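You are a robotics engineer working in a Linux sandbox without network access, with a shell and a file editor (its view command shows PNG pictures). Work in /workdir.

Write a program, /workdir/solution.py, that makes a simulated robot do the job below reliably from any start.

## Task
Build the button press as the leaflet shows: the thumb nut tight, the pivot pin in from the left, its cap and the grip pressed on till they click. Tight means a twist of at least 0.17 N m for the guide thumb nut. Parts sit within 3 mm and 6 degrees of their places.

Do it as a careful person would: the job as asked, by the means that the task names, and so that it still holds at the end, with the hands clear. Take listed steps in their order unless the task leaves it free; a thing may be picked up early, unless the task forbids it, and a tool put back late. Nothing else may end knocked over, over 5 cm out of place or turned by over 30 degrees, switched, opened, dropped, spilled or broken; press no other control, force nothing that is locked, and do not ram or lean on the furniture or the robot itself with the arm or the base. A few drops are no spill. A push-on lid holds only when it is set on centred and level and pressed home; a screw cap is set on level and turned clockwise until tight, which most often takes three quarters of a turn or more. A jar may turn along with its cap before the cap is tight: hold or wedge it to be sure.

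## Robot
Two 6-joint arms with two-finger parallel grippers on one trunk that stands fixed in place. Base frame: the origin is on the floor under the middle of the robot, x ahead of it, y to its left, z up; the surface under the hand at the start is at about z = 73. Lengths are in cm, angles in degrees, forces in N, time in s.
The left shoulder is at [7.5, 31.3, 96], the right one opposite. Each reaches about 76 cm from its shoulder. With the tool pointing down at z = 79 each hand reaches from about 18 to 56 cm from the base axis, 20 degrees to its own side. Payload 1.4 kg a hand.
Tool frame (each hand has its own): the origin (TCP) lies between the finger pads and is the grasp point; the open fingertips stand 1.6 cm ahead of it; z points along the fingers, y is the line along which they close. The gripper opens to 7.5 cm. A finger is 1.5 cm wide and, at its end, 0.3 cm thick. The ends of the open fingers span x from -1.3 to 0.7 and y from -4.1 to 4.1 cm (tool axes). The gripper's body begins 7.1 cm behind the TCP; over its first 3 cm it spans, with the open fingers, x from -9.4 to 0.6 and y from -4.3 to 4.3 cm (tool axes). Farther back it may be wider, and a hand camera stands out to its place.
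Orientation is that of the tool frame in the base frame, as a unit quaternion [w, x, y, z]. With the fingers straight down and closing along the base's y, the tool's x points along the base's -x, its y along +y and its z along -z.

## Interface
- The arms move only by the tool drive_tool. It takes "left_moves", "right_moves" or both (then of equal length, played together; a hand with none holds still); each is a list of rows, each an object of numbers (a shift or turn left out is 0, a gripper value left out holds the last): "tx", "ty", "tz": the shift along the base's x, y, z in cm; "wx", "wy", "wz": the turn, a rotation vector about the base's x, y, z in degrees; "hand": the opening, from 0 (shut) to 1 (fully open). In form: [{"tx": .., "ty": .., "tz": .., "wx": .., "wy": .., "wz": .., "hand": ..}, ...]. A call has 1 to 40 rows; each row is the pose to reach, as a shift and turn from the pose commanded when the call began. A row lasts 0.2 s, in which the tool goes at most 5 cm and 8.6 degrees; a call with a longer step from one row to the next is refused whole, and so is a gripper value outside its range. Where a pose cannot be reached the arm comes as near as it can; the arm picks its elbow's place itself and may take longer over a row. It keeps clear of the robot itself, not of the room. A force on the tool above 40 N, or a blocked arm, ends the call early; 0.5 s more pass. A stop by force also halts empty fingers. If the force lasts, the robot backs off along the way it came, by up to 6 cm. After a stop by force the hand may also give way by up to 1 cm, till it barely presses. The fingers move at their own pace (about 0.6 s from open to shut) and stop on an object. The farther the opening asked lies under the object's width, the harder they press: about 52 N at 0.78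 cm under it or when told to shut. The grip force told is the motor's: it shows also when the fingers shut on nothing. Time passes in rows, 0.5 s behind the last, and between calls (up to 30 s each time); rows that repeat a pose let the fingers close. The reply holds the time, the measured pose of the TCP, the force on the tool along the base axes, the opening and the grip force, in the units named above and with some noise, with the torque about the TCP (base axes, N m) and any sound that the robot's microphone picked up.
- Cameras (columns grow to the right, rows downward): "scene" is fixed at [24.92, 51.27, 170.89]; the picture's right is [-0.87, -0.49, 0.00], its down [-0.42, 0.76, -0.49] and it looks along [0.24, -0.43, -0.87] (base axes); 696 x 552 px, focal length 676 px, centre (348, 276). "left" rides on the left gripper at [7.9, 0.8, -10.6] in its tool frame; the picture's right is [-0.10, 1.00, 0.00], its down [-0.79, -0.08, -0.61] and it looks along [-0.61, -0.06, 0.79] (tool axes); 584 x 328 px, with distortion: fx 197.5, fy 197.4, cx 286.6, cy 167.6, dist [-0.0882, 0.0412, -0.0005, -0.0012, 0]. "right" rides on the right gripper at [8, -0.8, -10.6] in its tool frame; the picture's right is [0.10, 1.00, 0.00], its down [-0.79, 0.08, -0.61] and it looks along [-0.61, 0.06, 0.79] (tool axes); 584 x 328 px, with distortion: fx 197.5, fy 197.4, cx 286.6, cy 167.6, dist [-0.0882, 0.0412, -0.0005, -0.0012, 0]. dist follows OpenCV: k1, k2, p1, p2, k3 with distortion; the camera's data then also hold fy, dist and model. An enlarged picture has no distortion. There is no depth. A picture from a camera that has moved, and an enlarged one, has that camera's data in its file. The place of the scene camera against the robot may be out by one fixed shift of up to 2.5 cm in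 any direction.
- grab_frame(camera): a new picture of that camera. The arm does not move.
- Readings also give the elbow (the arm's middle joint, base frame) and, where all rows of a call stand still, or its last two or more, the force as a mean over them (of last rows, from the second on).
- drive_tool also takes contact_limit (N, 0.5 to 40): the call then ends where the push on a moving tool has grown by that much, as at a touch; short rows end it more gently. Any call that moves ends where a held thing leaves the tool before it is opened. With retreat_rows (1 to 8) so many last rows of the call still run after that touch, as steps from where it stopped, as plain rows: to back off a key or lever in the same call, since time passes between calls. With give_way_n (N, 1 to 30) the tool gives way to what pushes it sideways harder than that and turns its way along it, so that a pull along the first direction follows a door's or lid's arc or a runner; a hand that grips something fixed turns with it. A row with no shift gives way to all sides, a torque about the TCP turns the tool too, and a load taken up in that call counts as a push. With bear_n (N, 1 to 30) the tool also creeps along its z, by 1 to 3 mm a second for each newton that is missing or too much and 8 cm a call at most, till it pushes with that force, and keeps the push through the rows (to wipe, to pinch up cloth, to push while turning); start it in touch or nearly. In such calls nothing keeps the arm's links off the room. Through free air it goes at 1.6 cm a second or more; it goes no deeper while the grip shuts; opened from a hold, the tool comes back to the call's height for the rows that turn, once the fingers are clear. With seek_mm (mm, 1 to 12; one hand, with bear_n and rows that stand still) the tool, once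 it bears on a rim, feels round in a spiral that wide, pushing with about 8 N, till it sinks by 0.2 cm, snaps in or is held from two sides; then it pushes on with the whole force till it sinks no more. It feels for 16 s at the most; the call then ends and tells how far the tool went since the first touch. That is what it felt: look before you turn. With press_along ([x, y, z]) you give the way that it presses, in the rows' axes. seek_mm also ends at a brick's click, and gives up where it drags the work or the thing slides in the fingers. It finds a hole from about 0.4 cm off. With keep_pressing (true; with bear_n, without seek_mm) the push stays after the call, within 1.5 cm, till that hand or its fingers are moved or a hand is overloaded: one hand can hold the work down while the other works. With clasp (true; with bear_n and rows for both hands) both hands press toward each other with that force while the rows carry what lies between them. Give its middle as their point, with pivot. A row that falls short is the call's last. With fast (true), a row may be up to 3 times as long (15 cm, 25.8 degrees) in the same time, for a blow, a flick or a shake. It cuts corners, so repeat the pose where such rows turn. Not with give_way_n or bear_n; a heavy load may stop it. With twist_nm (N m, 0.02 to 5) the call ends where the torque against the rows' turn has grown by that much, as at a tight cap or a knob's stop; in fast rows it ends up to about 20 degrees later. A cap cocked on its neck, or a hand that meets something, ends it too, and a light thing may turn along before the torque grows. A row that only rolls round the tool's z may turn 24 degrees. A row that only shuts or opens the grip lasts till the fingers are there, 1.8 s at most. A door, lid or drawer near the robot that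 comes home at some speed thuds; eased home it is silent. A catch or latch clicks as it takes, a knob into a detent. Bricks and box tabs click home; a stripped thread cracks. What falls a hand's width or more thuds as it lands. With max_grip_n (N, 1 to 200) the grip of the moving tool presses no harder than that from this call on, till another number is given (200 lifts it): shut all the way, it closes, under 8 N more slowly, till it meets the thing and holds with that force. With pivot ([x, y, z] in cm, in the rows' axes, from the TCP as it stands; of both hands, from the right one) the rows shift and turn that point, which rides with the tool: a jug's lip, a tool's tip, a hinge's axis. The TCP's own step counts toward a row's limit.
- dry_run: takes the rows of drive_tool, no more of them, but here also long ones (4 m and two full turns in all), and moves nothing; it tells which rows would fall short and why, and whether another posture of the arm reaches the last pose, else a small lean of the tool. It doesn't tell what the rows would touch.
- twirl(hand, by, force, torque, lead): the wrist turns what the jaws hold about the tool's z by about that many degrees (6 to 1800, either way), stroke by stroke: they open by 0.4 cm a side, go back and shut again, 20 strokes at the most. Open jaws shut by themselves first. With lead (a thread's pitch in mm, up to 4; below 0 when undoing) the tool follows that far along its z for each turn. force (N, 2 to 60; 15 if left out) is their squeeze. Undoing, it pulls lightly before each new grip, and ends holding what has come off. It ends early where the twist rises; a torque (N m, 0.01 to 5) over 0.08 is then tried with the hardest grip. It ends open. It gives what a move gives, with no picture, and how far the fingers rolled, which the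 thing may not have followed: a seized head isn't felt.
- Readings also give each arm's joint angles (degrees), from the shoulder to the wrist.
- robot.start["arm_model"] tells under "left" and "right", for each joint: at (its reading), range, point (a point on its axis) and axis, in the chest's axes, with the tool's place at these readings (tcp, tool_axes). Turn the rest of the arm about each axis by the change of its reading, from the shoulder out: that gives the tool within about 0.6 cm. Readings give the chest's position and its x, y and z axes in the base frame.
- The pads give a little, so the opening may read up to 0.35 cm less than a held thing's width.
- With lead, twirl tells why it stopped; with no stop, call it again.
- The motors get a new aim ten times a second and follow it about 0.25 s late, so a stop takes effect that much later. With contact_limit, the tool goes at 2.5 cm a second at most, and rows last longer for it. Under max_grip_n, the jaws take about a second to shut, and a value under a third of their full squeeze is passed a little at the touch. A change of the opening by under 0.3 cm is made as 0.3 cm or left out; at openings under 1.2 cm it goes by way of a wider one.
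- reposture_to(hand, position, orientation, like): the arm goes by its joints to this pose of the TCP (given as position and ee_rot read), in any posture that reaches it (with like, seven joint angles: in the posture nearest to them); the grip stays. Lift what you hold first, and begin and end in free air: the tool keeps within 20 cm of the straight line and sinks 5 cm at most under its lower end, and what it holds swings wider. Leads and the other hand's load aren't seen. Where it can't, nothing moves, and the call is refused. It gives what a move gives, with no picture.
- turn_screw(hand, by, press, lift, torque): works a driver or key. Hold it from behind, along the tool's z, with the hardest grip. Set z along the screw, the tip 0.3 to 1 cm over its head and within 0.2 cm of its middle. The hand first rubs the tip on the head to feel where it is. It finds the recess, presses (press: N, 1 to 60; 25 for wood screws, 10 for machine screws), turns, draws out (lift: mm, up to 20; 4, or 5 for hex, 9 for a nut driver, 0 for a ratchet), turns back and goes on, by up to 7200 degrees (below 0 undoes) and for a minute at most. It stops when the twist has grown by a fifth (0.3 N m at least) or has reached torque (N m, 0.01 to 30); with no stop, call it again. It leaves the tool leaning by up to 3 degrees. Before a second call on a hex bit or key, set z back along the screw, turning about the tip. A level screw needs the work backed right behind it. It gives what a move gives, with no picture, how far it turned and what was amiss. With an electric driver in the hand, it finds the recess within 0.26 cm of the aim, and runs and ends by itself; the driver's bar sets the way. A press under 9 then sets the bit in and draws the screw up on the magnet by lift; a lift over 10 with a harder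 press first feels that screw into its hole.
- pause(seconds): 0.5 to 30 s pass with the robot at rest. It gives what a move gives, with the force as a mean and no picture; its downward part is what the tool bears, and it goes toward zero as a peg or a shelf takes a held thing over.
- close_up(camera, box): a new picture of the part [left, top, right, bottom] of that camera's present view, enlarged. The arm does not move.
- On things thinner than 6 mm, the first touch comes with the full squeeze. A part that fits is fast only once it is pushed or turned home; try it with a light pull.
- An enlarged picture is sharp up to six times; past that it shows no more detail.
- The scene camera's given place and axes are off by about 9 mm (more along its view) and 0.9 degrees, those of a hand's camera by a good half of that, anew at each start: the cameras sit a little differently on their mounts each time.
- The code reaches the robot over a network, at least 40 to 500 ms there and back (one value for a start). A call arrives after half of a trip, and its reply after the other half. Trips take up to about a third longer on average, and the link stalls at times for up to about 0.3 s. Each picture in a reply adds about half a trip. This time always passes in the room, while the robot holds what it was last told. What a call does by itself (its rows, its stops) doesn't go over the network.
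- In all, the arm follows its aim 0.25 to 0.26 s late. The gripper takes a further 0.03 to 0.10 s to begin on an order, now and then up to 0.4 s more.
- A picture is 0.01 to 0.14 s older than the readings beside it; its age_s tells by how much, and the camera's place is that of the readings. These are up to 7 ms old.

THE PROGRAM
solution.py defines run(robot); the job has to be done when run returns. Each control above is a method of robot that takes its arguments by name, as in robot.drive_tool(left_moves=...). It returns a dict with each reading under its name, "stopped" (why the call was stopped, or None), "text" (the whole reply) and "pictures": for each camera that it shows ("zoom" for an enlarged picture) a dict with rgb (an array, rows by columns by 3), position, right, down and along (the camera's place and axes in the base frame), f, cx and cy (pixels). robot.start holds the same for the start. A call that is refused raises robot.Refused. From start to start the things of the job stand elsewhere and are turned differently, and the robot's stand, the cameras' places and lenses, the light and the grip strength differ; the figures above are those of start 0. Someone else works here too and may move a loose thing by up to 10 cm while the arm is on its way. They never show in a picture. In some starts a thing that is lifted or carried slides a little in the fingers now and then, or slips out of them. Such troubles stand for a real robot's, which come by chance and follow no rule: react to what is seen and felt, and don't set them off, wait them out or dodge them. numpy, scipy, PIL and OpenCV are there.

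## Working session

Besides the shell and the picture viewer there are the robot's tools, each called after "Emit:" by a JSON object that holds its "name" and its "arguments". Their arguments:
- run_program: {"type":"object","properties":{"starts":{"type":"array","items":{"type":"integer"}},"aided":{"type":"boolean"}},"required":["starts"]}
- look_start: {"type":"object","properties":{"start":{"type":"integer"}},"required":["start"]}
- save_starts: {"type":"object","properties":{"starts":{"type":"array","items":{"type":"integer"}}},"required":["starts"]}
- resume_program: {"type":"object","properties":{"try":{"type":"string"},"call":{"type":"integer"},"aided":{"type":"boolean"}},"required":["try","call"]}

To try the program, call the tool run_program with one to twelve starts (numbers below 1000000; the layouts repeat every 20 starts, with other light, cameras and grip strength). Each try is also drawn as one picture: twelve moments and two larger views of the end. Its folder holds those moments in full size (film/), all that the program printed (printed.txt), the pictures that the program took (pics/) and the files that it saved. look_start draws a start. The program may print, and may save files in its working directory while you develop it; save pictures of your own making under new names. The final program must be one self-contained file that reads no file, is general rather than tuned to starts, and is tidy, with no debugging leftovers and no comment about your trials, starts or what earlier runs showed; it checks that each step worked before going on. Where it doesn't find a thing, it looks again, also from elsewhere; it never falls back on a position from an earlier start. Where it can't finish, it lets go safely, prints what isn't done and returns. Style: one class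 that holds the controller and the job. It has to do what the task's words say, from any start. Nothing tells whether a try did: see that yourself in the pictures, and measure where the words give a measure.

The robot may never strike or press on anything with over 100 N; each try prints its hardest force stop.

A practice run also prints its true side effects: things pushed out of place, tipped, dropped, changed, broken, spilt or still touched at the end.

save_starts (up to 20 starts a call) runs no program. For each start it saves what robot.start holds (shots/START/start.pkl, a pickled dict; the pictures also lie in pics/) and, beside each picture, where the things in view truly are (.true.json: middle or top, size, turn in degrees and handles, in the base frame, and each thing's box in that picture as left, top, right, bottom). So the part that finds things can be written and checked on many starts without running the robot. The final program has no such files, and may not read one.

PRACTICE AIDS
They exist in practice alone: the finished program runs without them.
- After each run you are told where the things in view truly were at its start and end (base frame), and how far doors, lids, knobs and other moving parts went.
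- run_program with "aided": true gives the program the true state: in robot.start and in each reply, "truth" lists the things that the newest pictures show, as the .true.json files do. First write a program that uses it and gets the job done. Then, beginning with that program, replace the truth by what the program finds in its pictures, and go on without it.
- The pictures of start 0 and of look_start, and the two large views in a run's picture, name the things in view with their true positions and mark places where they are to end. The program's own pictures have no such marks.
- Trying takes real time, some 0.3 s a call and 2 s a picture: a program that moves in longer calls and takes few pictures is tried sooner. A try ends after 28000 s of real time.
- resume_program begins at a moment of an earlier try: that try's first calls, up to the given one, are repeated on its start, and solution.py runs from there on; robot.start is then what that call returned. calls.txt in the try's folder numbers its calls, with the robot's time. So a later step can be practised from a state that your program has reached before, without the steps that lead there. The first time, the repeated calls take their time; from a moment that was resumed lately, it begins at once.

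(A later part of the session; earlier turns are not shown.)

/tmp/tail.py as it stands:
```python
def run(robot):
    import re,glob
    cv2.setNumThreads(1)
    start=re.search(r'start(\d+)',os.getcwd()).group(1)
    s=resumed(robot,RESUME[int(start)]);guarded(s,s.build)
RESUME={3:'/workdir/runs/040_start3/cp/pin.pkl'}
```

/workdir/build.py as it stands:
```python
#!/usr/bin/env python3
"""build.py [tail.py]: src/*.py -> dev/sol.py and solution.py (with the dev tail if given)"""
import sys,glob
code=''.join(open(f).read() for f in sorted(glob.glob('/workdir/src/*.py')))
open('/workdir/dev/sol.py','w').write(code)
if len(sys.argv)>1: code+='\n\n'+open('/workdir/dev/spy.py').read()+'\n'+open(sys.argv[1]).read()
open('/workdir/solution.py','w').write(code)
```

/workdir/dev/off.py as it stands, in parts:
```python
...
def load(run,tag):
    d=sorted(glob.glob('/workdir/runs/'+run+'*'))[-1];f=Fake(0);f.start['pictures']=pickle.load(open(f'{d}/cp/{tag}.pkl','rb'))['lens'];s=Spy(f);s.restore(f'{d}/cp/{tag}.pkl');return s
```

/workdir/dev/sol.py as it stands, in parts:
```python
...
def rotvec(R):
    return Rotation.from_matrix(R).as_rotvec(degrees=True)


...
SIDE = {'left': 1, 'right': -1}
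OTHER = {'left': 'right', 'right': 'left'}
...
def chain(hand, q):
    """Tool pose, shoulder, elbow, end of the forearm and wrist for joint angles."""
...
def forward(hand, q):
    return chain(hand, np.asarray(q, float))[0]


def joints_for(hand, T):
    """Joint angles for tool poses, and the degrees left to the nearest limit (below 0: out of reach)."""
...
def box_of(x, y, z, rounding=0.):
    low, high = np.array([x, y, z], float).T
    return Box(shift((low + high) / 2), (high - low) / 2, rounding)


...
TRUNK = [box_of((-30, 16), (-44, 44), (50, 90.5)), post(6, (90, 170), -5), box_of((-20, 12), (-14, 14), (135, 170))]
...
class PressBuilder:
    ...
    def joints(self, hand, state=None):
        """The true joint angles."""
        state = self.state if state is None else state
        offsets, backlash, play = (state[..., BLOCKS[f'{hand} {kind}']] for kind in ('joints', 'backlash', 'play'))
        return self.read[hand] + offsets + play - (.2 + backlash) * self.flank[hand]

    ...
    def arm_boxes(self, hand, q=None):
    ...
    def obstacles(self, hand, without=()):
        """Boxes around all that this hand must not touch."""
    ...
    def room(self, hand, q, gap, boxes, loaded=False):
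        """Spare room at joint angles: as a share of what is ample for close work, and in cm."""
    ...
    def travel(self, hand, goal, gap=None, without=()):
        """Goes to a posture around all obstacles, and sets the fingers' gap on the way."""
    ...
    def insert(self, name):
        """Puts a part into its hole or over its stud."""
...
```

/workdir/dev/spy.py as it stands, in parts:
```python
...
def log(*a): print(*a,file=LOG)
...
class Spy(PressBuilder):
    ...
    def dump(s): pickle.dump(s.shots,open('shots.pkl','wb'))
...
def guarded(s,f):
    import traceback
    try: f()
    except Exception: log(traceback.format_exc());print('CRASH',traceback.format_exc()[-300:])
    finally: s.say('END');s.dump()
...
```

Emit:
{"name": "run_program", "arguments": {"starts": [40,43,48,52,55,42], "aided": true}}

```text
start 40: the program ran to its end; ended at 1203 s after 756 calls; force stops 0; side effects: none; picture: runs/042_start40/film.png
truly, at the start (base frame, cm): press frame middle [53.7, 4.1, 85.1], turned -170.0 degrees; lower die middle [50.7, 23.6, 76.4], turned -101.0 degrees; guide bush middle [65.9, 26.4, 74.8], turned -135.0 degrees; return spring middle [32.4, 13.0, 74.2], turned -112.0 degrees; press ram middle [35.1, 36.2, 78.0], turned 2.0 degrees; press lever middle [40.7, -22.8, 74.0], turned -1.0 degrees; pivot pin middle [51.8, 29.0, 77.0], turned -101.0 degrees; edge guide middle [58.5, -18.9, 74.1], turned -127.0 degrees; pivot cap middle [46.7, -23.6, 73.8], turned -147.0 degrees; lever grip middle [43.1, -39.2, 74.4], turned 68.0 degrees; guide thumb nut middle [49.5, -29.1, 73.9], turned 0.0 degrees; torn waist middle [39.0, -71.0, 74.7], turned -90.0 degrees; die block middle [51.8, 29.0, 74.6], turned -101.0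 degrees; new waist middle [50.0, -71.0, 74.7], turned -90.0 degrees
truly, at the end (base frame, cm): press frame middle [46.9, -5.5, 85.1], turned -83.0 degrees; lower die middle [42.5, -4.4, 78.9], turned -155.0 degrees; guide bush middle [42.4, -4.3, 89.5], turned -162.0 degrees; return spring middle [42.5, -4.3, 92.5], turned -157.0 degrees; press ram middle [42.4, -4.3, 89.7], turned -71.0 degrees; press lever middle [54.1, -37.5, 73.8], turned 91.0 degrees; pivot pin middle [51.8, 29.0, 77.0], turned -101.0 degrees; edge guide middle [43.2, -10.5, 79.8], turned -81.0 degrees; pivot cap middle [46.7, -23.6, 73.8], turned -147.0 degrees; lever grip middle [43.1, -39.2, 74.4], turned 68.0 degrees; guide thumb nut middle [43.3, -10.9, 80.2], turned 27.0 degrees
trying again, as the lever slipped out of the right hand
trying again, as there is no way to take the lever
trying again, as there is no way to take the lever
trying again, as there is no way to take the lever
trying again, as there is no way to take the lever
Stopped, as there is no way to take the lever
Not done: lever, pin, cap, grip

start 43: the program ran to its end; ended at 2129 s after 1098 calls; force stops 0; side effects: none; picture: runs/042_start43/film.png
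truly, at the start (base frame, cm): press frame middle [49.3, -12.7, 85.1], turned -87.0 degrees; lower die middle [45.3, 7.1, 76.4], turned -87.0 degrees; guide bush middle [34.0, 21.4, 74.8], turned -100.0 degrees; return spring middle [29.9, -4.2, 74.2], turned 41.0 degrees; press ram middle [52.9, 21.7, 78.0], turned 144.0 degrees; press lever middle [34.8, -25.6, 74.0], turned -2.0 degrees; pivot pin middle [45.1, 12.6, 77.0], turned -87.0 degrees; edge guide middle [39.9, -54.3, 74.1], turned -12.0 degrees; pivot cap middle [49.3, -30.1, 73.8], turned 38.0 degrees; lever grip middle [56.9, -38.7, 74.4], turned 19.0 degrees; guide thumb nut middle [32.7, -42.9, 73.9], turned -13.0 degrees; pink coat button middle [56.2, 48.2, 74.2], turned 146.0 degrees; blue coat button middle [56.3, 52.5, 74.2], turned -82.0 degrees; black coat button middle [60.5, 48.1, 74.2], turned 12.0 degrees; die block middle [45.1, 12.6, 74.6], turned -87.0 degrees; teal coat button middle [60.3, 52.4, 74.2], turned -28.0 degrees
truly, at the end (base frame, cm): press frame middle [49.3, -12.7, 85.1], turned -87.0 degrees; lower die middle [45.0, -11.2, 78.9], turned 25.0 degrees; guide bush middle [45.0, -11.2, 89.5], turned -144.0 degrees; return spring middle [45.0, -11.1, 92.5], turned -79.0 degrees; press ram middle [45.1, -11.2, 89.7], turned 104.0 degrees; press lever middle [43.0, -11.2, 95.7], turned -88.0 degrees; pivot pin middle [50.5, -10.8, 95.7], turned 3.0 degrees; edge guide middle [45.3, -17.4, 79.8], turned -88.0 degrees; pivot cap middle [50.7, -13.7, 95.7], turned 3.0 degrees; lever grip middle [34.0, -11.5, 95.6], turned -103.0 degrees; guide thumb nut middle [45.3, -17.8, 80.2], turned 34.0 degrees
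trying again, as the spring is not at its place
The press is built.

start 48: the program ran to its end; ended at 1792 s after 1215 calls; force stops 0; side effects: none; picture: runs/042_start48/film.png
truly, at the start (base frame, cm): press frame middle [53.9, 0.5, 85.1], turned -90.0 degrees; lower die middle [53.8, 25.8, 76.4], turned -57.0 degrees; guide bush middle [68.0, 18.2, 74.8], turned 65.0 degrees; return spring middle [33.0, 36.1, 74.2], turned -37.0 degrees; press ram middle [43.0, 35.0, 78.0], turned 120.0 degrees; press lever middle [34.7, -15.4, 74.0], turned 28.0 degrees; pivot pin middle [50.9, 30.4, 77.0], turned -57.0 degrees; edge guide middle [55.4, -22.5, 74.1], turned -77.0 degrees; lever grip middle [42.0, -30.2, 74.4], turned 123.0 degrees; guide thumb nut middle [45.2, -18.1, 73.9], turned -73.0 degrees; torn waist middle [39.0, -71.0, 74.7], turned -90.0 degrees; new waist middle [50.0, -71.0, 74.7], turned -90.0 degrees; die block middle [50.9, 30.4, 74.6], turned -57.0 degrees
truly, at the end (base frame, cm): press frame middle [47.6, -6.5, 85.1], turned -89.0 degrees; lower die middle [43.3, -4.8, 78.9], turned -85.0 degrees; guide bush middle [43.3, -4.9, 89.5], turned 46.0 degrees; return spring middle [43.3, -4.8, 92.5], turned -82.0 degrees; press ram middle [43.4, -4.9, 89.7], turned 67.0 degrees; press lever middle [41.1, -4.9, 95.7], turned -89.0 degrees; pivot pin middle [48.7, -4.6, 95.7], turned 1.0 degrees; edge guide middle [43.4, -11.1, 79.8], turned -90.0 degrees; lever grip middle [42.0, -30.2, 74.4], turned 123.0 degrees; guide thumb nut middle [43.4, -11.5, 80.2], turned -71.0 degrees
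trying again, as there is no room to look from near
trying again, as the guide is beside its place
trying again, as there is no way to take the cap
trying again, as there is no way to take the cap
trying again, as there is no way to take the cap
trying again, as there is no way to take the cap
trying again, as there is no way to take the cap
Stopped, as there is no way to take the cap
Not done: cap, grip

start 52: the program ran to its end; ended at 1653 s after 1085 calls; force stops 0; side effects: none; picture: runs/042_start52/film.png
truly, at the start (base frame, cm): press frame middle [54.0, -9.7, 85.1], turned -91.0 degrees; lower die middle [47.6, 16.0, 76.4], turned -117.0 degrees; guide bush middle [38.1, 2.4, 74.8], turned 161.0 degrees; return spring middle [53.1, 6.9, 74.2], turned -116.0 degrees; press ram middle [59.6, 26.8, 78.0], turned 88.0 degrees; press lever middle [41.1, -35.8, 74.0], turned -2.0 degrees; pivot pin middle [50.1, 20.9, 77.0], turned -117.0 degrees; edge guide middle [59.1, -28.4, 74.1], turned 142.0 degrees; pivot cap middle [42.8, -23.5, 73.8], turned -103.0 degrees; lever grip middle [51.7, -53.9, 74.4], turned -112.0 degrees; guide thumb nut middle [58.4, -36.2, 73.9], turned -70.0 degrees; die block middle [50.1, 20.9, 74.6], turned -117.0 degrees; pink coat button middle [61.2, 53.2, 74.2], turned 146.0 degrees; blue coat button middle [61.3, 57.5, 74.2], turned -82.0 degrees
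truly, at the end (base frame, cm): press frame middle [47.1, -10.1, 85.1], turned -87.0 degrees; lower die middle [42.8, -8.6, 78.9], turned -165.0 degrees; guide bush middle [42.7, -8.5, 89.5], turned -1.0 degrees; return spring middle [42.6, -8.4, 92.5], turned -130.0 degrees; press ram middle [42.7, -8.5, 89.7], turned 32.0 degrees; press lever middle [40.7, -8.5, 95.7], turned -88.0 degrees; pivot pin middle [48.3, -8.2, 95.7], turned -177.0 degrees; edge guide middle [43.0, -14.8, 79.8], turned -89.0 degrees; pivot cap middle [48.4, -11.1, 95.7], turned -177.0 degrees; lever grip middle [31.7, -8.8, 95.6], turned -89.0 degrees; guide thumb nut middle [43.1, -15.1, 80.2], turned -23.0 degrees
trying again, as the pin does not sit well
The press is built.

start 55: the program ran to its end; ended at 1942 s after 1147 calls; force stops 0; side effects: none; picture: runs/042_start55/film.png
truly, at the start (base frame, cm): press frame middle [52.6, -16.3, 85.1], turned -79.0 degrees; lower die middle [45.0, 1.7, 76.4], turned -114.0 degrees; guide bush middle [45.9, 20.4, 74.8], turned -98.0 degrees; return spring middle [60.1, 26.6, 74.2], turned 177.0 degrees; press ram middle [58.4, 13.9, 78.0], turned -147.0 degrees; press lever middle [34.6, -44.0, 74.0], turned 17.0 degrees; pivot pin middle [47.3, 6.7, 77.0], turned -114.0 degrees; edge guide middle [44.2, -37.2, 74.1], turned 140.0 degrees; pivot cap middle [66.5, -33.7, 73.8], turned 165.0 degrees; lever grip middle [58.5, -42.4, 74.4], turned 90.0 degrees; guide thumb nut middle [53.4, -33.8, 73.9], turned 26.0 degrees; pink coat button middle [61.2, 43.2, 74.2], turned 146.0 degrees; blue coat button middle [61.3, 47.5, 74.2], turned -82.0 degrees; black coat button middle [65.5, 43.1, 74.2], turned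 12.0 degrees; teal coat button middle [65.3, 47.4, 74.2], turned -28.0 degrees
truly, at the end (base frame, cm): press frame middle [47.8, -15.2, 85.1], turned -88.0 degrees; lower die middle [43.5, -13.6, 78.9], turned -126.0 degrees; guide bush middle [43.5, -13.6, 89.5], turned -127.0 degrees; return spring middle [43.3, -13.5, 92.5], turned 129.0 degrees; press ram middle [43.4, -13.5, 89.7], turned -173.0 degrees; press lever middle [41.5, -13.9, 95.7], turned -86.0 degrees; pivot pin middle [49.1, -13.2, 95.7], turned 2.0 degrees; edge guide middle [43.7, -19.9, 79.8], turned -88.0 degrees; pivot cap middle [49.2, -16.2, 95.7], turned -178.0 degrees; lever grip middle [32.5, -14.5, 95.6], turned -91.0 degrees; guide thumb nut middle [43.7, -20.2, 80.2], turned 55.0 degrees
trying again, as the lever does not go into the fork
trying again, as the left hand was stopped on its way
trying again, as the left hand was stopped on its way
trying again, as the left hand was stopped on its way
The press is built.

start 42: the program ran to its end; ended at 24 s after 10 calls; force stops 0; side effects: none; picture: runs/042_start42/film.png
truly, at the start (base frame, cm): press frame middle [55.3, -4.8, 85.1], turned -90.0 degrees; lower die middle [60.2, 15.4, 76.4], turned -63.0 degrees; guide bush middle [36.0, 6.5, 74.8], turned -124.0 degrees; return spring middle [46.9, 12.0, 74.2], turned -127.0 degrees; press ram middle [37.9, 29.9, 78.0], turned -144.0 degrees; press lever middle [43.3, -29.5, 74.0], turned 17.0 degrees; pivot pin middle [57.7, 20.2, 77.0], turned -63.0 degrees; edge guide middle [33.1, -31.0, 74.1], turned 118.0 degrees; pivot cap middle [65.2, -19.9, 73.8], turned -95.0 degrees; lever grip middle [56.0, -34.9, 74.4], turned 178.0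 degrees; guide thumb nut middle [50.7, -23.4, 73.9], turned -113.0 degrees; die block middle [57.7, 20.2, 74.6], turned -63.0 degrees
truly, at the end (base frame, cm): press frame middle [55.3, -4.8, 85.1], turned -90.0 degrees; lower die middle [60.2, 15.4, 76.4], turned -63.0 degrees; guide bush middle [36.0, 6.5, 74.8], turned -124.0 degrees; return spring middle [46.9, 12.0, 74.2], turned -127.0 degrees; press ram middle [37.9, 29.9, 78.0], turned -144.0 degrees; press lever middle [43.3, -29.5, 74.0], turned 17.0 degrees; pivot pin middle [57.7, 20.2, 77.0], turned -63.0 degrees; edge guide middle [33.1, -31.0, 74.1], turned 118.0 degrees; lever grip middle [56.0, -34.9, 74.4], turned 178.0 degrees; guide thumb nut middle [50.7, -23.4, 73.9], turned -113.0 degrees
Stopped, as the left hand was stopped on its way
Not done: die, guide, nut, bush, spring, ram, lever, pin, cap, grip
```

```bash
cd /workdir; cp -r src /tmp/src_042; awk 'NR%12==0' /tmp/mem.log | head -20; echo; cat runs/042_start42/log.txt | cut -c1-330; cat runs/042_start42/calls.txt | cut -c1-200
```

```text
02:38:42 993 15 16 4 3 170 16 16 4 4 3 3 173 180 16 4 3 174 16 4 3 169 
02:41:43 896 15 14 4 3 151 14 15 4 4 3 3 167 153 14 4 3 149 14 4 3 148 
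02:44:43 908 15 15 4 3 154 15 15 4 4 3 3 168 154 14 4 3 151 15 4 3 148 
02:47:44 940 15 15 4 3 155 15 15 4 4 3 3 169 154 15 4 3 151 15 4 3 149 
02:50:44 950 15 15 4 3 155 15 16 4 4 3 3 170 154 16 4 3 151 15 4 3 149 
02:53:44 955 15 15 4 3 155 15 15 4 4 3 3 170 155 15 4 3 154 14 4 3 151 
02:56:45 854 15 16 4 3 181 15 15 4 4 3 3 170 159 14 4 3 152 
02:59:45 852 15 15 4 3 164 15 15 4 4 3 3 171 160 15 4 3 153 
03:02:45 873 15 15 4 3 165 15 15 4 4 3 3 172 160 15 4 3 164 
03:05:46 693 15 14 4 3 166 15 4 3 131 15 4 3 165 
03:08:46 634 15 15 4 3 167 15 4 3 165 
03:11:47 520 15 15 4 3 167 
03:14:47 380 15 

   ! #1 drive_tool None ["left hand out of reach, approached as far as the arm can: row 13 (row 13: the arm would meet the robot's body; short by 2.9 cm and 6.0 degrees)"]
   ! #3 drive_tool None ["left hand out of reach, approached as far as the arm can: row 1 (row 1: the arm would meet the robot's body; short by 1.4 cm and 3.0 degrees)"]
   ! #5 drive_tool None ["left hand out of reach, approached as far as the arm can: row 2 (row 2: the arm would meet the robot's body; short by 0.5 cm and 5.0 degrees)"]
[#6 t=10 real=5 cpu=1] CHECKPOINT fail_travel_6 call 6
   ! #7 drive_tool None ["left hand out of reach, approached as far as the arm can: row 1 (row 1: the arm would meet the robot's body; short by 1.1 cm and 3.0 degrees)"]
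[#10 t=24 real=12 cpu=2] END
1 3.9 s drive_tool
2 5.1 s reposture_to
3 6.5 s drive_tool
4 7.6 s reposture_to
5 9.1 s drive_tool
6 10.3 s reposture_to
7 11.6 s drive_tool
8 12.8 s reposture_to
9 16.1 s drive_tool
10 23.8 s drive_tool
```

```bash
cd /workdir; for s in 43 52 55; do echo == $s; grep "STEP\|TROUBLE\|DONE\|END\|  ! \|snap_\|set_down" runs/042_start$s/log.txt | grep -v "twist\|STEP" | cut -c1-200; done
```

```text
== 43
[#143 t=332 real=384 cpu=130] DONE die (array([0.03, 0.03, 5.9 ]), 0, 25.0)
[#261 t=522 real=561 cpu=158] DONE guide (array([ 6.23, -0.09,  6.8 ]), 0, -88.0)
   ! #412 drive_tool stopped in row 11 (right hand): the torque grew by the amount asked; the commanded pose is now the measured one ['stopped in row 11 (right hand): the torque grew by the amount ask
   ! #414 drive_tool stopped in row 3 (right hand): the torque grew by the amount asked; the commanded pose is now the measured one ['stopped in row 3 (right hand): the torque grew by the amount asked
   ! #416 drive_tool stopped in row 3 (right hand): the torque grew by the amount asked; the commanded pose is now the measured one ['stopped in row 3 (right hand): the torque grew by the amount asked
[#419 t=1014 real=985 cpu=169] DONE nut (array([ 6.63, -0.01,  7.2 ]), 0, 34.0)
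[#477 t=1102 real=1065 cpu=177] DONE bush (array([ 0.03,  0.03, 16.5 ]), 0, -143.0)
   ! #524 drive_tool None ['heard: thud']
[#539 t=1214 real=1150 cpu=194] see_seated TROUBLE the spring is not at its place
[#539 t=1214 real=1150 cpu=194] TROUBLE spring the spring is not at its place
[#590 t=1341 real=1281 cpu=256] set_down ['right'] None
[#633 t=1411 real=1343 cpu=263] DONE spring (array([ 0.15,  0.43, 19.5 ]), 180, -77.0)
[#741 t=1558 real=1534 cpu=277] DONE ram (array([ 0.03,  0.13, 16.7 ]), 0, 104.0)
[#836 t=1694 real=1679 cpu=287] DONE lever (array([-0.07, -1.86, 22.7 ]), 90, -87.0)
[#886 t=1781 real=1754 cpu=293] DONE pin (array([-0.08,  5.55, 22.7 ]), 90, 3.0)
   ! #941 drive_tool None ['heard: snap']
[#955 t=1894 real=1889 cpu=301] DONE cap (array([ 2.92,  5.49, 22.7 ]), 90, 3.0)
   ! #1091 drive_tool None ['heard: snap']
[#1095 t=2109 real=2169 cpu=321] snap_grip [] True
[#1095 t=2109 real=2169 cpu=321] DONE grip (array([ -0.25, -10.97,  22.6 ]), 90, -103.0)
[#1098 t=2129 real=2180 cpu=322] END
== 52
[#100 t=172 real=205 cpu=62] set_down ['left'] None
[#129 t=207 real=241 cpu=67] set_down ['right'] None
[#211 t=301 real=339 cpu=83] DONE die (array([0.05, 0.05, 5.9 ]), 0, -151.0)
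[#236 t=342 real=378 cpu=88] set_down ['right'] None
[#296 t=406 real=444 cpu=93] DONE guide (array([ 6.3 , -0.02,  6.8 ]), 0, -84.0)
   ! #447 drive_tool stopped in row 9 (right hand): the torque grew by the amount asked; the commanded pose is now the measured one ['stopped in row 9 (right hand): the torque grew by the amount asked
   ! #449 drive_tool stopped in row 6 (right hand): the torque grew by the amount asked; the commanded pose is now the measured one ['stopped in row 6 (right hand): the torque grew by the amount asked
   ! #451 drive_tool stopped in row 3 (right hand): the torque grew by the amount asked; the commanded pose is now the measured one ['stopped in row 3 (right hand): the torque grew by the amount asked
[#454 t=871 real=853 cpu=102] DONE nut (array([6.61, 0.03, 7.2 ]), 0, -18.0)
   ! #455 drive_tool None ["left hand out of reach, approached as far as the arm can: row 19 (row 19: the arm would meet the robot's body; short by 1.3 cm and 3.0 degrees)"]
[#509 t=937 real=917 cpu=110] DONE bush (array([ 0.03, -0.05, 16.5 ]), 0, 6.0)
[#587 t=1033 real=999 cpu=125] DONE spring (array([ 0.29,  0.32, 19.5 ]), 0, -115.0)
[#658 t=1115 real=1077 cpu=135] DONE ram (array([ 0.05,  0.05, 16.7 ]), 0, 56.0)
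[#728 t=1194 real=1175 cpu=143] DONE lever (array([ 0.08, -1.88, 22.7 ]), 90, -82.0)
[#785 t=1270 real=1257 cpu=151] TROUBLE pin the pin does not sit well
[#840 t=1360 real=1334 cpu=160] DONE pin (array([-0.09,  5.45, 22.7 ]), 90, -176.0)
   ! #933 drive_tool None ['heard: snap']
[#936 t=1485 real=1496 cpu=168] snap_cap [] True
[#936 t=1485 real=1496 cpu=168] DONE cap (array([ 2.82,  5.5 , 22.7 ]), 90, -177.0)
   ! #1078 drive_tool None ['heard: snap']
[#1082 t=1636 real=1708 cpu=187] snap_grip [] True
[#1082 t=1636 real=1708 cpu=187] DONE grip (array([ -0.35, -11.06,  22.6 ]), 90, -89.0)
[#1085 t=1652 real=1716 cpu=188] END
== 55
[#154 t=254 real=277 cpu=62] DONE die (array([ 0.1 , -0.09,  5.9 ]), 0, -126.0)
[#276 t=406 real=443 cpu=74] DONE guide (array([ 6.4 , -0.02,  6.8 ]), 0, -88.0)
   ! #477 drive_tool stopped in row 5 (right hand): the torque grew by the amount asked; the commanded pose is now the measured one ['stopped in row 5 (right hand): the torque grew by the amount asked
   ! #479 drive_tool stopped in row 3 (right hand): the torque grew by the amount asked; the commanded pose is now the measured one ['stopped in row 3 (right hand): the torque grew by the amount asked
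   ! #481 drive_tool stopped in row 3 (right hand): the torque grew by the amount asked; the commanded pose is now the measured one ['stopped in row 3 (right hand): the torque grew by the amount asked
[#484 t=932 real=909 cpu=86] DONE nut (array([ 6.7 , -0.03,  7.2 ]), 0, 55.0)
[#554 t=1036 real=1005 cpu=95] DONE bush (array([ 0.1 , -0.09, 16.5 ]), 0, -126.0)
[#611 t=1118 real=1071 cpu=105] DONE spring (array([ 0.3, -0.1, 19.5]), 0, 129.0)
[#703 t=1229 real=1184 cpu=117] DONE ram (array([-0.01, -0.19, 16.7 ]), 0, -173.0)
[#728 t=1267 real=1215 cpu=121] set_down ['right'] None
[#803 t=1360 real=1313 cpu=126] TROUBLE lever the lever does not go into the fork
[#810 t=1371 real=1320 cpu=126] set_down ['right'] None
[#871 t=1450 real=1402 cpu=133] DONE lever (array([ 0.13, -2.1 , 22.7 ]), 90, -87.0)
[#923 t=1535 real=1481 cpu=140] DONE pin (array([-0.11,  5.42, 22.7 ]), 90, 3.0)
   ! #1006 drive_tool None ['heard: snap']
[#1009 t=1670 real=1632 cpu=148] snap_cap [] True
[#1009 t=1670 real=1632 cpu=148] DONE cap (array([ 2.79,  5.41, 22.7 ]), 90, -177.0)
   ! #1078 drive_tool None ['left hand out of reach, approached as far as the arm can: row 38 (row 38: the arm would meet the other arm; short by 1.9 cm and 3.0 degrees)']
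   ! #1080 drive_tool None ['left hand out of reach, approached as far as the arm can: row 1 (row 1: the arm would meet the other arm; short by 0.4 cm and 1.0 degrees)']
   ! #1083 drive_tool None ['left hand out of reach, approached as far as the arm can: row 1 (row 1: the arm would meet the other arm; short by 0.6 cm and 4.0 degrees)']
[#1084 t=1782 real=1781 cpu=158] snap_grip TROUBLE the left hand was stopped on its way
[#1084 t=1782 real=1781 cpu=158] TROUBLE grip the left hand was stopped on its way
   ! #1100 drive_tool None ['left hand out of reach, approached as far as the arm can: row 1 (row 1: the arm would meet the other arm; short by 1.2 cm and 1.0 degrees)']
   ! #1103 drive_tool None ['left hand out of reach, approached as far as the arm can: row 9 (row 9: the arm would meet the other arm; short by 0.7 cm and 0.0 degrees)']
   ! #1106 drive_tool None ['left hand out of reach, approached as far as the arm can: row 10 (row 10: the arm would meet the other arm; short by 0.6 cm and 1.0 degrees)']
[#1107 t=1842 real=1898 cpu=162] snap_grip TROUBLE the left hand was stopped on its way
[#1107 t=1842 real=1898 cpu=162] TROUBLE grip the left hand was stopped on its way
   ! #1108 drive_tool None ['left hand out of reach, approached as far as the arm can: row 1 (row 1: the arm would meet the other arm; short by 1.2 cm and 1.0 degrees)']
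   ! #1110 drive_tool None ['left hand out of reach, approached as far as the arm can: row 1 (row 1: the arm would meet the other arm; short by 0.9 cm and 1.0 degrees)']
   ! #1112 drive_tool None ['left hand out of reach, approached as far as the arm can: row 1 (row 1: the arm would meet the other arm; short by 0.4 cm and 0.0 degrees)']
   ! #1139 drive_tool None ['heard: snap']
   ! #1142 drive_tool None ['left hand out of reach, approached as far as the arm can: row 4 (row 4: the arm would meet the other arm; short by 0.5 cm and 0.0 degrees)']
[#1144 t=1924 real=2074 cpu=171] snap_grip [] True
[#1144 t=1924 real=2074 cpu=171] DONE grip (array([  0.52, -11.02,  22.6 ]), 90, -91.0)
[#1147 t=1942 real=2083 cpu=171] END
```

```bash
cd /workdir; cat dev/off.py; ls dev; ls runs/042_start42 runs/042_start42/cp; grep -h "would meet" runs/*/log.txt | sed 's/.*(row [0-9]*: //' | cut -c1-40 | sort | uniq -c
```

```text
"""offline builder from saved starts (true layout)"""
import sys,pickle,json,time,glob
__name0=__name__
G={'__name__':'offline'}
exec(open('/workdir/dev/sol.py').read()+'\n'+open('/workdir/dev/spy.py').read(),G)
globals().update({k:v for k,v in G.items() if not k.startswith('__')})
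from lay import truth
class Fake:
    Refused=Exception
    def __init__(s,n): s.start=pickle.load(open(f'/workdir/shots/{n}/start.pkl','rb'))
def make(n):
    s=Spy(Fake(n));s.robot.truth={k:dict(v,centre=v.get('centre',v.get('middle'))) for k,v in truth(n).items()}
    s.frame_anchor=s.true_frame();s.true_parts()
    if 'block' not in s.loose: a,b=s.loose['pin'][:3,3],s.loose['die'][:3,3];s.loose['block']=pose(turn(2,heading(b-a)),[*a[:2],73])
    for h in SIDE: s.read[h]=np.array([50.*SIDE[h],-55,135,45,0,0])
    return s
def at(x,y,yaw): return pose(turn(2,yaw),[x,y,73])@shift(-FRAME_MIDDLE)
def load(run,tag):
    d=sorted(glob.glob('/workdir/runs/'+run+'*'))[-1];f=Fake(0);f.start['pictures']=pickle.load(open(f'{d}/cp/{tag}.pkl','rb'))['lens'];s=Spy(f);s.restore(f'{d}/cp/{tag}.pkl');return s
__pycache__
ba.py
ba2.py
base.py
ed.py
emu.py
flag
full.py
geom.py
kin.py
lay.py
mont.py
off.py
plot.py
res.py
show.py
sol.py
spy.py
surv.py
t1.py
t10.py
t11.py
t12.py
t13.py
t14.py
t15.py
t16.py
t17.py
t18.py
t19.py
t2.py
t3.py
t4.py
t5.py
t6.py
t7.py
t7b.py
t8.py
t9.py
views.py
vis.py
runs/042_start42:
calls.txt
cp
film
film.png
log.txt
pics
printed.txt
shots.pkl
solution.py

runs/042_start42/cp:
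fail_travel_6.pkl
     10 the arm would meet the other arm; short 
     15 the arm would meet the robot's body; sho
```

View /workdir/runs/042_start42/film.png

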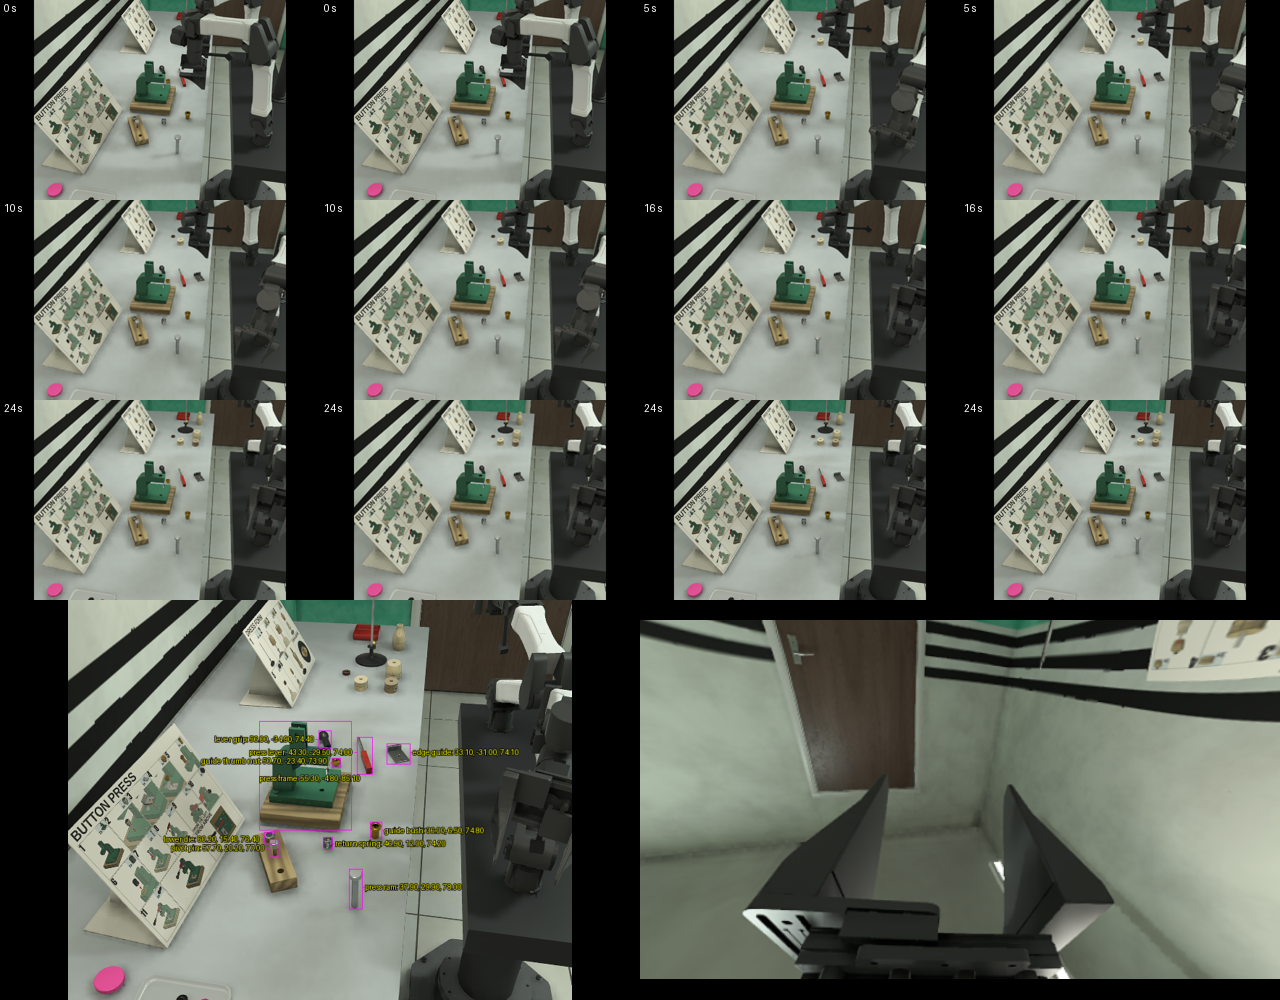

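```bash
cd /workdir/dev; export OMP_NUM_THREADS=1 OPENBLAS_NUM_THREADS=1; cat > /tmp/t.py <<'E'
import sys;sys.path.insert(0,'/workdir/dev')
from off import *
s=load('042_start42','fail_travel_6')
print(s.read, s.args)
for h in SIDE:
    q=s.joints(h);print(h,q,[x if x.ndim==1 else x[:3,3] for x in chain(h,q)])
    print(s.room(h,q,7.5,TRUNK))
print(forward('left',s.args[1]))
print(s.robot.start['arm_model'] if 'arm_model' in s.robot.start else None)
E
python /tmp/t.py; cat base.py; cat t19.py | head -40
```

```text
{'left': array([ 69.65, -46.4 , 139.38,  47.06,   0.69,   2.79]), 'right': array([ 26.88,   8.46,  93.85,  76.97,   0.66, -26.89])} ['left', array([ 75., -65., 142.,  20.,   0.,   0.])]
left [ 69.69 -46.6  139.18  47.26   0.68   2.77] [array([12.85, 48.47, 97.83]), array([ 6.69, 31.88, 96.  ]), array([  0.04,  13.89, 114.14]), array([  8.62,  37.09, 119.03]), array([ 10.28,  41.57, 113.37])]
(np.float64(2.647597122192383), np.float64(3.9713956832885744))
right [ 26.88   8.46  93.85  76.97   0.66 -26.89] [array([ 29.52, -15.63,  98.7 ]), array([  7.78, -29.1 ,  96.  ]), array([ 11.25, -27.34, 122.11]), array([ 33.74, -15.94, 122.75]), array([ 33.82, -15.9 , 115.35])]
(np.float64(2.8000000000000003), np.float64(4.2))
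[[ -0.03  -0.97   0.26  12.19]
 [ -0.12   0.26   0.96  53.1 ]
 [ -0.99   0.    -0.12 111.22]
 [  0.     0.     0.     1.  ]]
{'left': {'at': [-39.51, 4.19, 0.0, 97.94, 77.62, 90.64, -39.18], 'range': [[-148.0, 173.0], [-88.0, 118.0], [0.0, 0.0], [2.0, 175.0], [-88.0, 88.0], [2.0, 178.0], [-118.0, 118.0]], 'point': [[6.0, 30.0, -4.09], [7.54, 31.27, 0.0], [7.54, 31.27, 0.0], [9.03, 32.5, 26.33], [28.49, 48.54, 27.04], [31.56, 51.08, 19.66], [28.49, 48.6, 16.12]], 'axis': [[0.0, 0.0, -1.0], [-0.6362, 0.7715, 0.0], [0.0, 0.0, 0.0], [-0.6362, 0.7715, 0.0], [-0.6362, 0.7715, 0.0], [0.7715, 0.6362, 0.0042], [0.0038, -0.0113, 0.9999]], 'slides': [False, False, False, False, False, False, False], 'tcp': [24.04, 48.72, 3.03], 'tool_axes': [[-1.0, -0.0058, 0.0038], [-0.0057, 0.9999, 0.0113], [-0.0038, 0.0113, -0.9999]]}, 'right': {'at': [-26.9, 6.36, 0.0, 95.74, 78.66, 90.24, -26.83], 'range': [[-148.0, 173.0], [-88.0, 118.0], [0.0, 0.0], [2.0, 175.0], [-88.0, 88.0], [2.0, 178.0], [-118.0, 118.0]], 'point': [[6.0, -30.0, -4.09], [7.78, -30.9, 0.0], [7.78, -30.9, 0.0], [10.39, -32.23, 26.24], [32.88, -43.63, 26.97], [36.31, -45.38, 19.52], [32.74, -43.58, 16.04]], 'axis': [[0.0, 0.0, 1.0], [0.4524, 0.8918, 0.0], [0.0, 0.0, 0.0], [0.4524, 0.8918, 0.0], [0.4524, 0.8918, 0.0], [-0.8917, 0.4524, 0.0133], [-0.0137, 0.0023, -0.9999]], 'slides': [False, False, False, False, False, False, False], 'tcp': [28.16, -43.55, 3.0], 'tool_axes': [[-0.9999, 0.0012, 0.0137], [0.0012, 1.0, 0.0023], [-0.0137, 0.0023, -0.9999]]}}
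from kin import *
import pickle,time,cv2
class Base:
    def __init__(s,robot):
        s.r=robot;s.log=[];s.T={};s.cmd={};s.gap={};s.F={};s.q={};s.truth={};s.take(robot.start);s.shots=[]
        s.cmd={h:s.T[h].copy() for h in SIDE}
        s.raw=dict(robot.start['pictures'])
    def take(s,r):
        s.last=r
        for t in r.get('truth',[]) or []: s.truth[t['name']]=t
        for h in SIDE:
            if h+'_position' in r:
                s.T[h]=pose(Rot.from_quat(np.roll(r[h+'_ee_rot'],-1)).as_matrix(),r[h+'_position'])
                s.gap[h]=r[h+'_finger_gap'];s.F[h]=np.array(r.get(h+'_mean force',r[h+'_ft_force']));s.q[h]=qread(h,r[h+'_joint angles'])
        return r
    def extra(s,r):
        return [l for l in r['text'].split('\n') if not l.startswith(('left_','right_','chest','t:')) and 'joints allow' not in l and 'stops so far' not in l]
    def rows(s,h,Ts,hand=None,**k):
        for i in range(0,len(Ts),40):
            C=s.cmd[h];rows=[]
            for T in Ts[i:i+40]:
                d=T[:3,3]-C[:3,3];w=rv(T[:3,:3]@C[:3,:3].T)
                row=dict(zip(['tx','ty','tz','wx','wy','wz'],map(float,np.r_[d,w])))
                if hand is not None: row['hand']=hand
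                rows.append(row)
            r=s.take(s.r.drive_tool(**{h+'_moves':rows},**k));s.cmd[h]=T.copy()
            s.log.append(dict(h=h,cmd=T.copy(),T=s.T[h].copy(),q=s.q[h].copy(),F=s.F[h].copy(),M=np.array(r[h+'_torque']),E=np.array(r[h+'_elbow']),t=r['t'],stopped=r['stopped']))
            e=s.extra(r)
            if e: print('  !',h,[x[:150] for x in e])
            if r['stopped']:
                s.cmd[h]=s.T[h].copy();break
        return r
    def line(s,h,T,step=2.5,ang=6,hold=0,**k):
        C=s.cmd[h];d=T[:3,3]-C[:3,3];w=rv(T[:3,:3]@C[:3,:3].T)
        n=int(max(1,np.ceil(np.linalg.norm(d)/step),np.ceil(np.linalg.norm(w)/ang)))
        return s.rows(h,[pose(fromrv(w*f)@C[:3,:3],C[:3,3]+d*f) for f in np.arange(1,n+1)/n]+[T]*hold,**k)
    def joint(s,h,qs,**k):
        q0,_=ik(h,s.cmd[h]);Ts=[]
        for q in np.atleast_2d(qs):
            n=1
            while True:
                P=fk(h,q0+np.linspace(0,1,n+1)[:,None]*(q-q0))
                if np.linalg.norm(np.diff(P[:,:3,3],axis=0),axis=1).max()<4.5 and np.linalg.norm(rv(P[1:,:3,:3]@np.swapaxes(P[:-1,:3,:3],1,2)),axis=1).max()<8: break
                n+=1
            Ts+=list(P[1:]);q0=q
        return s.rows(h,Ts,**k)
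    def err(s,h,T):
        return np.r_[T[:3,3]-s.T[h][:3,3],rv(T[:3,:3]@s.T[h][:3,:3].T)]
    def zoom(s,cam,P,rad,tag=''):
        c=s.raw[cam] if cam=='scene' else None
        if cam=='scene':
            C=pose(np.array([c['right'],c['down'],c['along']]).T,c['position'])
        else:
            c=s.raw[cam];C0=pose(np.array([c['right'],c['down'],c['along']]).T,c['position'])
            st=s.r.start;T0=pose(Rot.from_quat(np.roll(st[cam+'_ee_rot'],-1)).as_matrix(),st[cam+'_position'])
            C=s.T[cam]@inv(T0)@C0
        p=ap(inv(C),P);H,W=c['rgb'].shape[:2]
        u,v=c['cx']+c['f']*p[0]/p[2],c['cy']+c['f']*p[1]/p[2]
        hh=max(H/12,c['f']*rad/p[2]);ww=hh*W/H
        hh,ww=min(hh,H/2),min(ww,W/2)
        u=np.clip(u,ww,W-ww);v=np.clip(v,hh,H-hh)
        return s.snap(cam,[u-ww,v-hh,u+ww,v+hh],tag)
    def snap(s,cam,box=None,tag=''):
        r=s.r.grab_frame(camera=cam) if box is None else s.r.close_up(camera=cam,box=[int(round(x)) for x in box])
        for t in r.get('truth',[]) or []: s.truth[t['name']]=t
        p=dict(r['pictures'][cam if box is None else 'zoom']);p.update(cam=cam,tag=tag,T={h:s.T[h].copy() for h in SIDE},gap=dict(s.gap),truth=dict(s.truth),q=dict(s.q))
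        s.shots.append(p);return p
    def save(s):
        pickle.dump(s.log,open('log.pkl','wb'))
        for p in s.shots:
            if 'rgb' in p: p['png']=cv2.imencode('.png',p['rgb'])[1]
        pickle.dump([{k:v for k,v in p.items() if k!='rgb'} for p in s.shots],open('shots.pkl','wb'))
def load(d):
    L=pickle.load(open(d+'/shots.pkl','rb'))
    for p in L:
        p['rgb']=cv2.imdecode(p['png'],1);p['C']=pose(np.array([p['right'],p['down'],p['along']]).T,p['position'])
    return L
from off import *
s=load('041_start3','cap')
for d in [(0,0,0),(-3,0,0),(3,0,0),(0,-5,0),(0,5,0),(0,0,-6),(0,0,6),(-3,5,6),(-3,-5,-6),(3,5,-6),(3,-5,6),(8,-8,0),(8,-8,-15),(8,-8,10)]:
    s.frame_anchor=frame_at(HOME+d,73.);s.state[BLOCKS['frame']]=0;s.loose={};s.seated.pop('grip',None)
    out=[]
    for h in SIDE:
        c=s.seating_costs(h,'grip');out.append(f"{h} {c.min():.1f}@{TILTS[c.argmin()]}")
    s.seated['grip']=PARTS['grip'].seat;back=s.frame()[:3,1]
    knob=s.seated['grip']@grasp_table(KNOB).reshape(-1,4,4)
    for h in SIDE:
        p=s.grasp_worth(h,knob,KNOB.width+1.2,['grip','arm'],back,48);k=knob[p.argmax()];q=s.reach(h,s.frame()@k)[0]
        ho=s.grasp_worth(OTHER[h],BASE_HOLDS@shift(0,0,-.5),0,['arm'],-Z,42);qh=s.reach(OTHER[h],s.frame()@BASE_HOLDS[ho.argmax()])[0]
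        out.append(f"| {h} push {s.strength(h,q,back)*(p.max()>0):.0f} hold {s.strength(OTHER[h],qh,-Z):.0f}")
    print(d,*out)
```

```bash
cd /workdir; cat > dev/probe.py <<'E'
def run(robot):
    cv2.setNumThreads(1);s=Spy(robot);guarded(s,lambda:probe(s))
def dry(s,hand,qs):
    T=forward(hand,qs);o=s.aim[hand]
    v=np.c_[T[:,:3,3]-o[:3,3],rotvec(T[:,:3,:3]@o[:3,:3].T)]
    return s.robot.r.dry_run(**{hand+'_moves':[dict(zip(('tx','ty','tz','wx','wy','wz'),r)) for r in v.tolist()]})
def probe(s):
    k=int(os.getcwd().split('start')[-1]);R=np.random.default_rng(k);data=[];s.missing=lambda:[]
    s.fixtures=[box_of((25,120),(-120,120),(70,99))]
    t0=time.time()
    def walk(hand,goal):
        q0=joints_for(hand,s.aim[hand])[0];qs=np.linspace(q0,goal,41)[1:]
        try: r=dry(s,hand,qs)
        except s.robot.Refused as e: log('refused',e);return
        data.append(dict(hand=hand,q0=q0,qs=qs,other=s.read[OTHER[hand]].copy(),text=r['text'],gap=dict(s.gap)))
        if len(data)<6: log(time.time()-t0,r['text'][:1500],[x for x in r if x!='text'])
    def sample(hand,test):
        for _ in range(3000):
            q=R.uniform([-120,-85,36,-85,-85,-115],[120,90,170,85,85,115])
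            if test(q): return q
    for rnd in range(40):
        if time.time()-t0>420: break
        for hand in SIDE:
            def ok(q):
                p=forward(hand,q)[:3,3]
                return p[0]>25 and -8<p[1]*SIDE[hand]<(25 if k%2 else 60) and p[2]<125 and s.room(hand,q,7.5,s.obstacles(hand))[1]>7
            try: s.travel(hand,sample(hand,ok),R.choice([2.,7.5]))
            except Trouble as e: log(e)
        for i in range(16):
            hand=('left','right')[i%2]
            boxes=s.arm_boxes(OTHER[hand]) if k%2 else TRUNK
            g=sample(hand,lambda q:s.room(hand,q,7.5,boxes)[1]<0 and np.abs(q-s.read[hand]).max()<110 and forward(hand,q)[2,3]>70)
            if g is not None: walk(hand,g)
        pickle.dump(data,open('probe.pkl','wb'))
    log(len(data))
E
python build.py dev/probe.py
```

```text
(no output)
```

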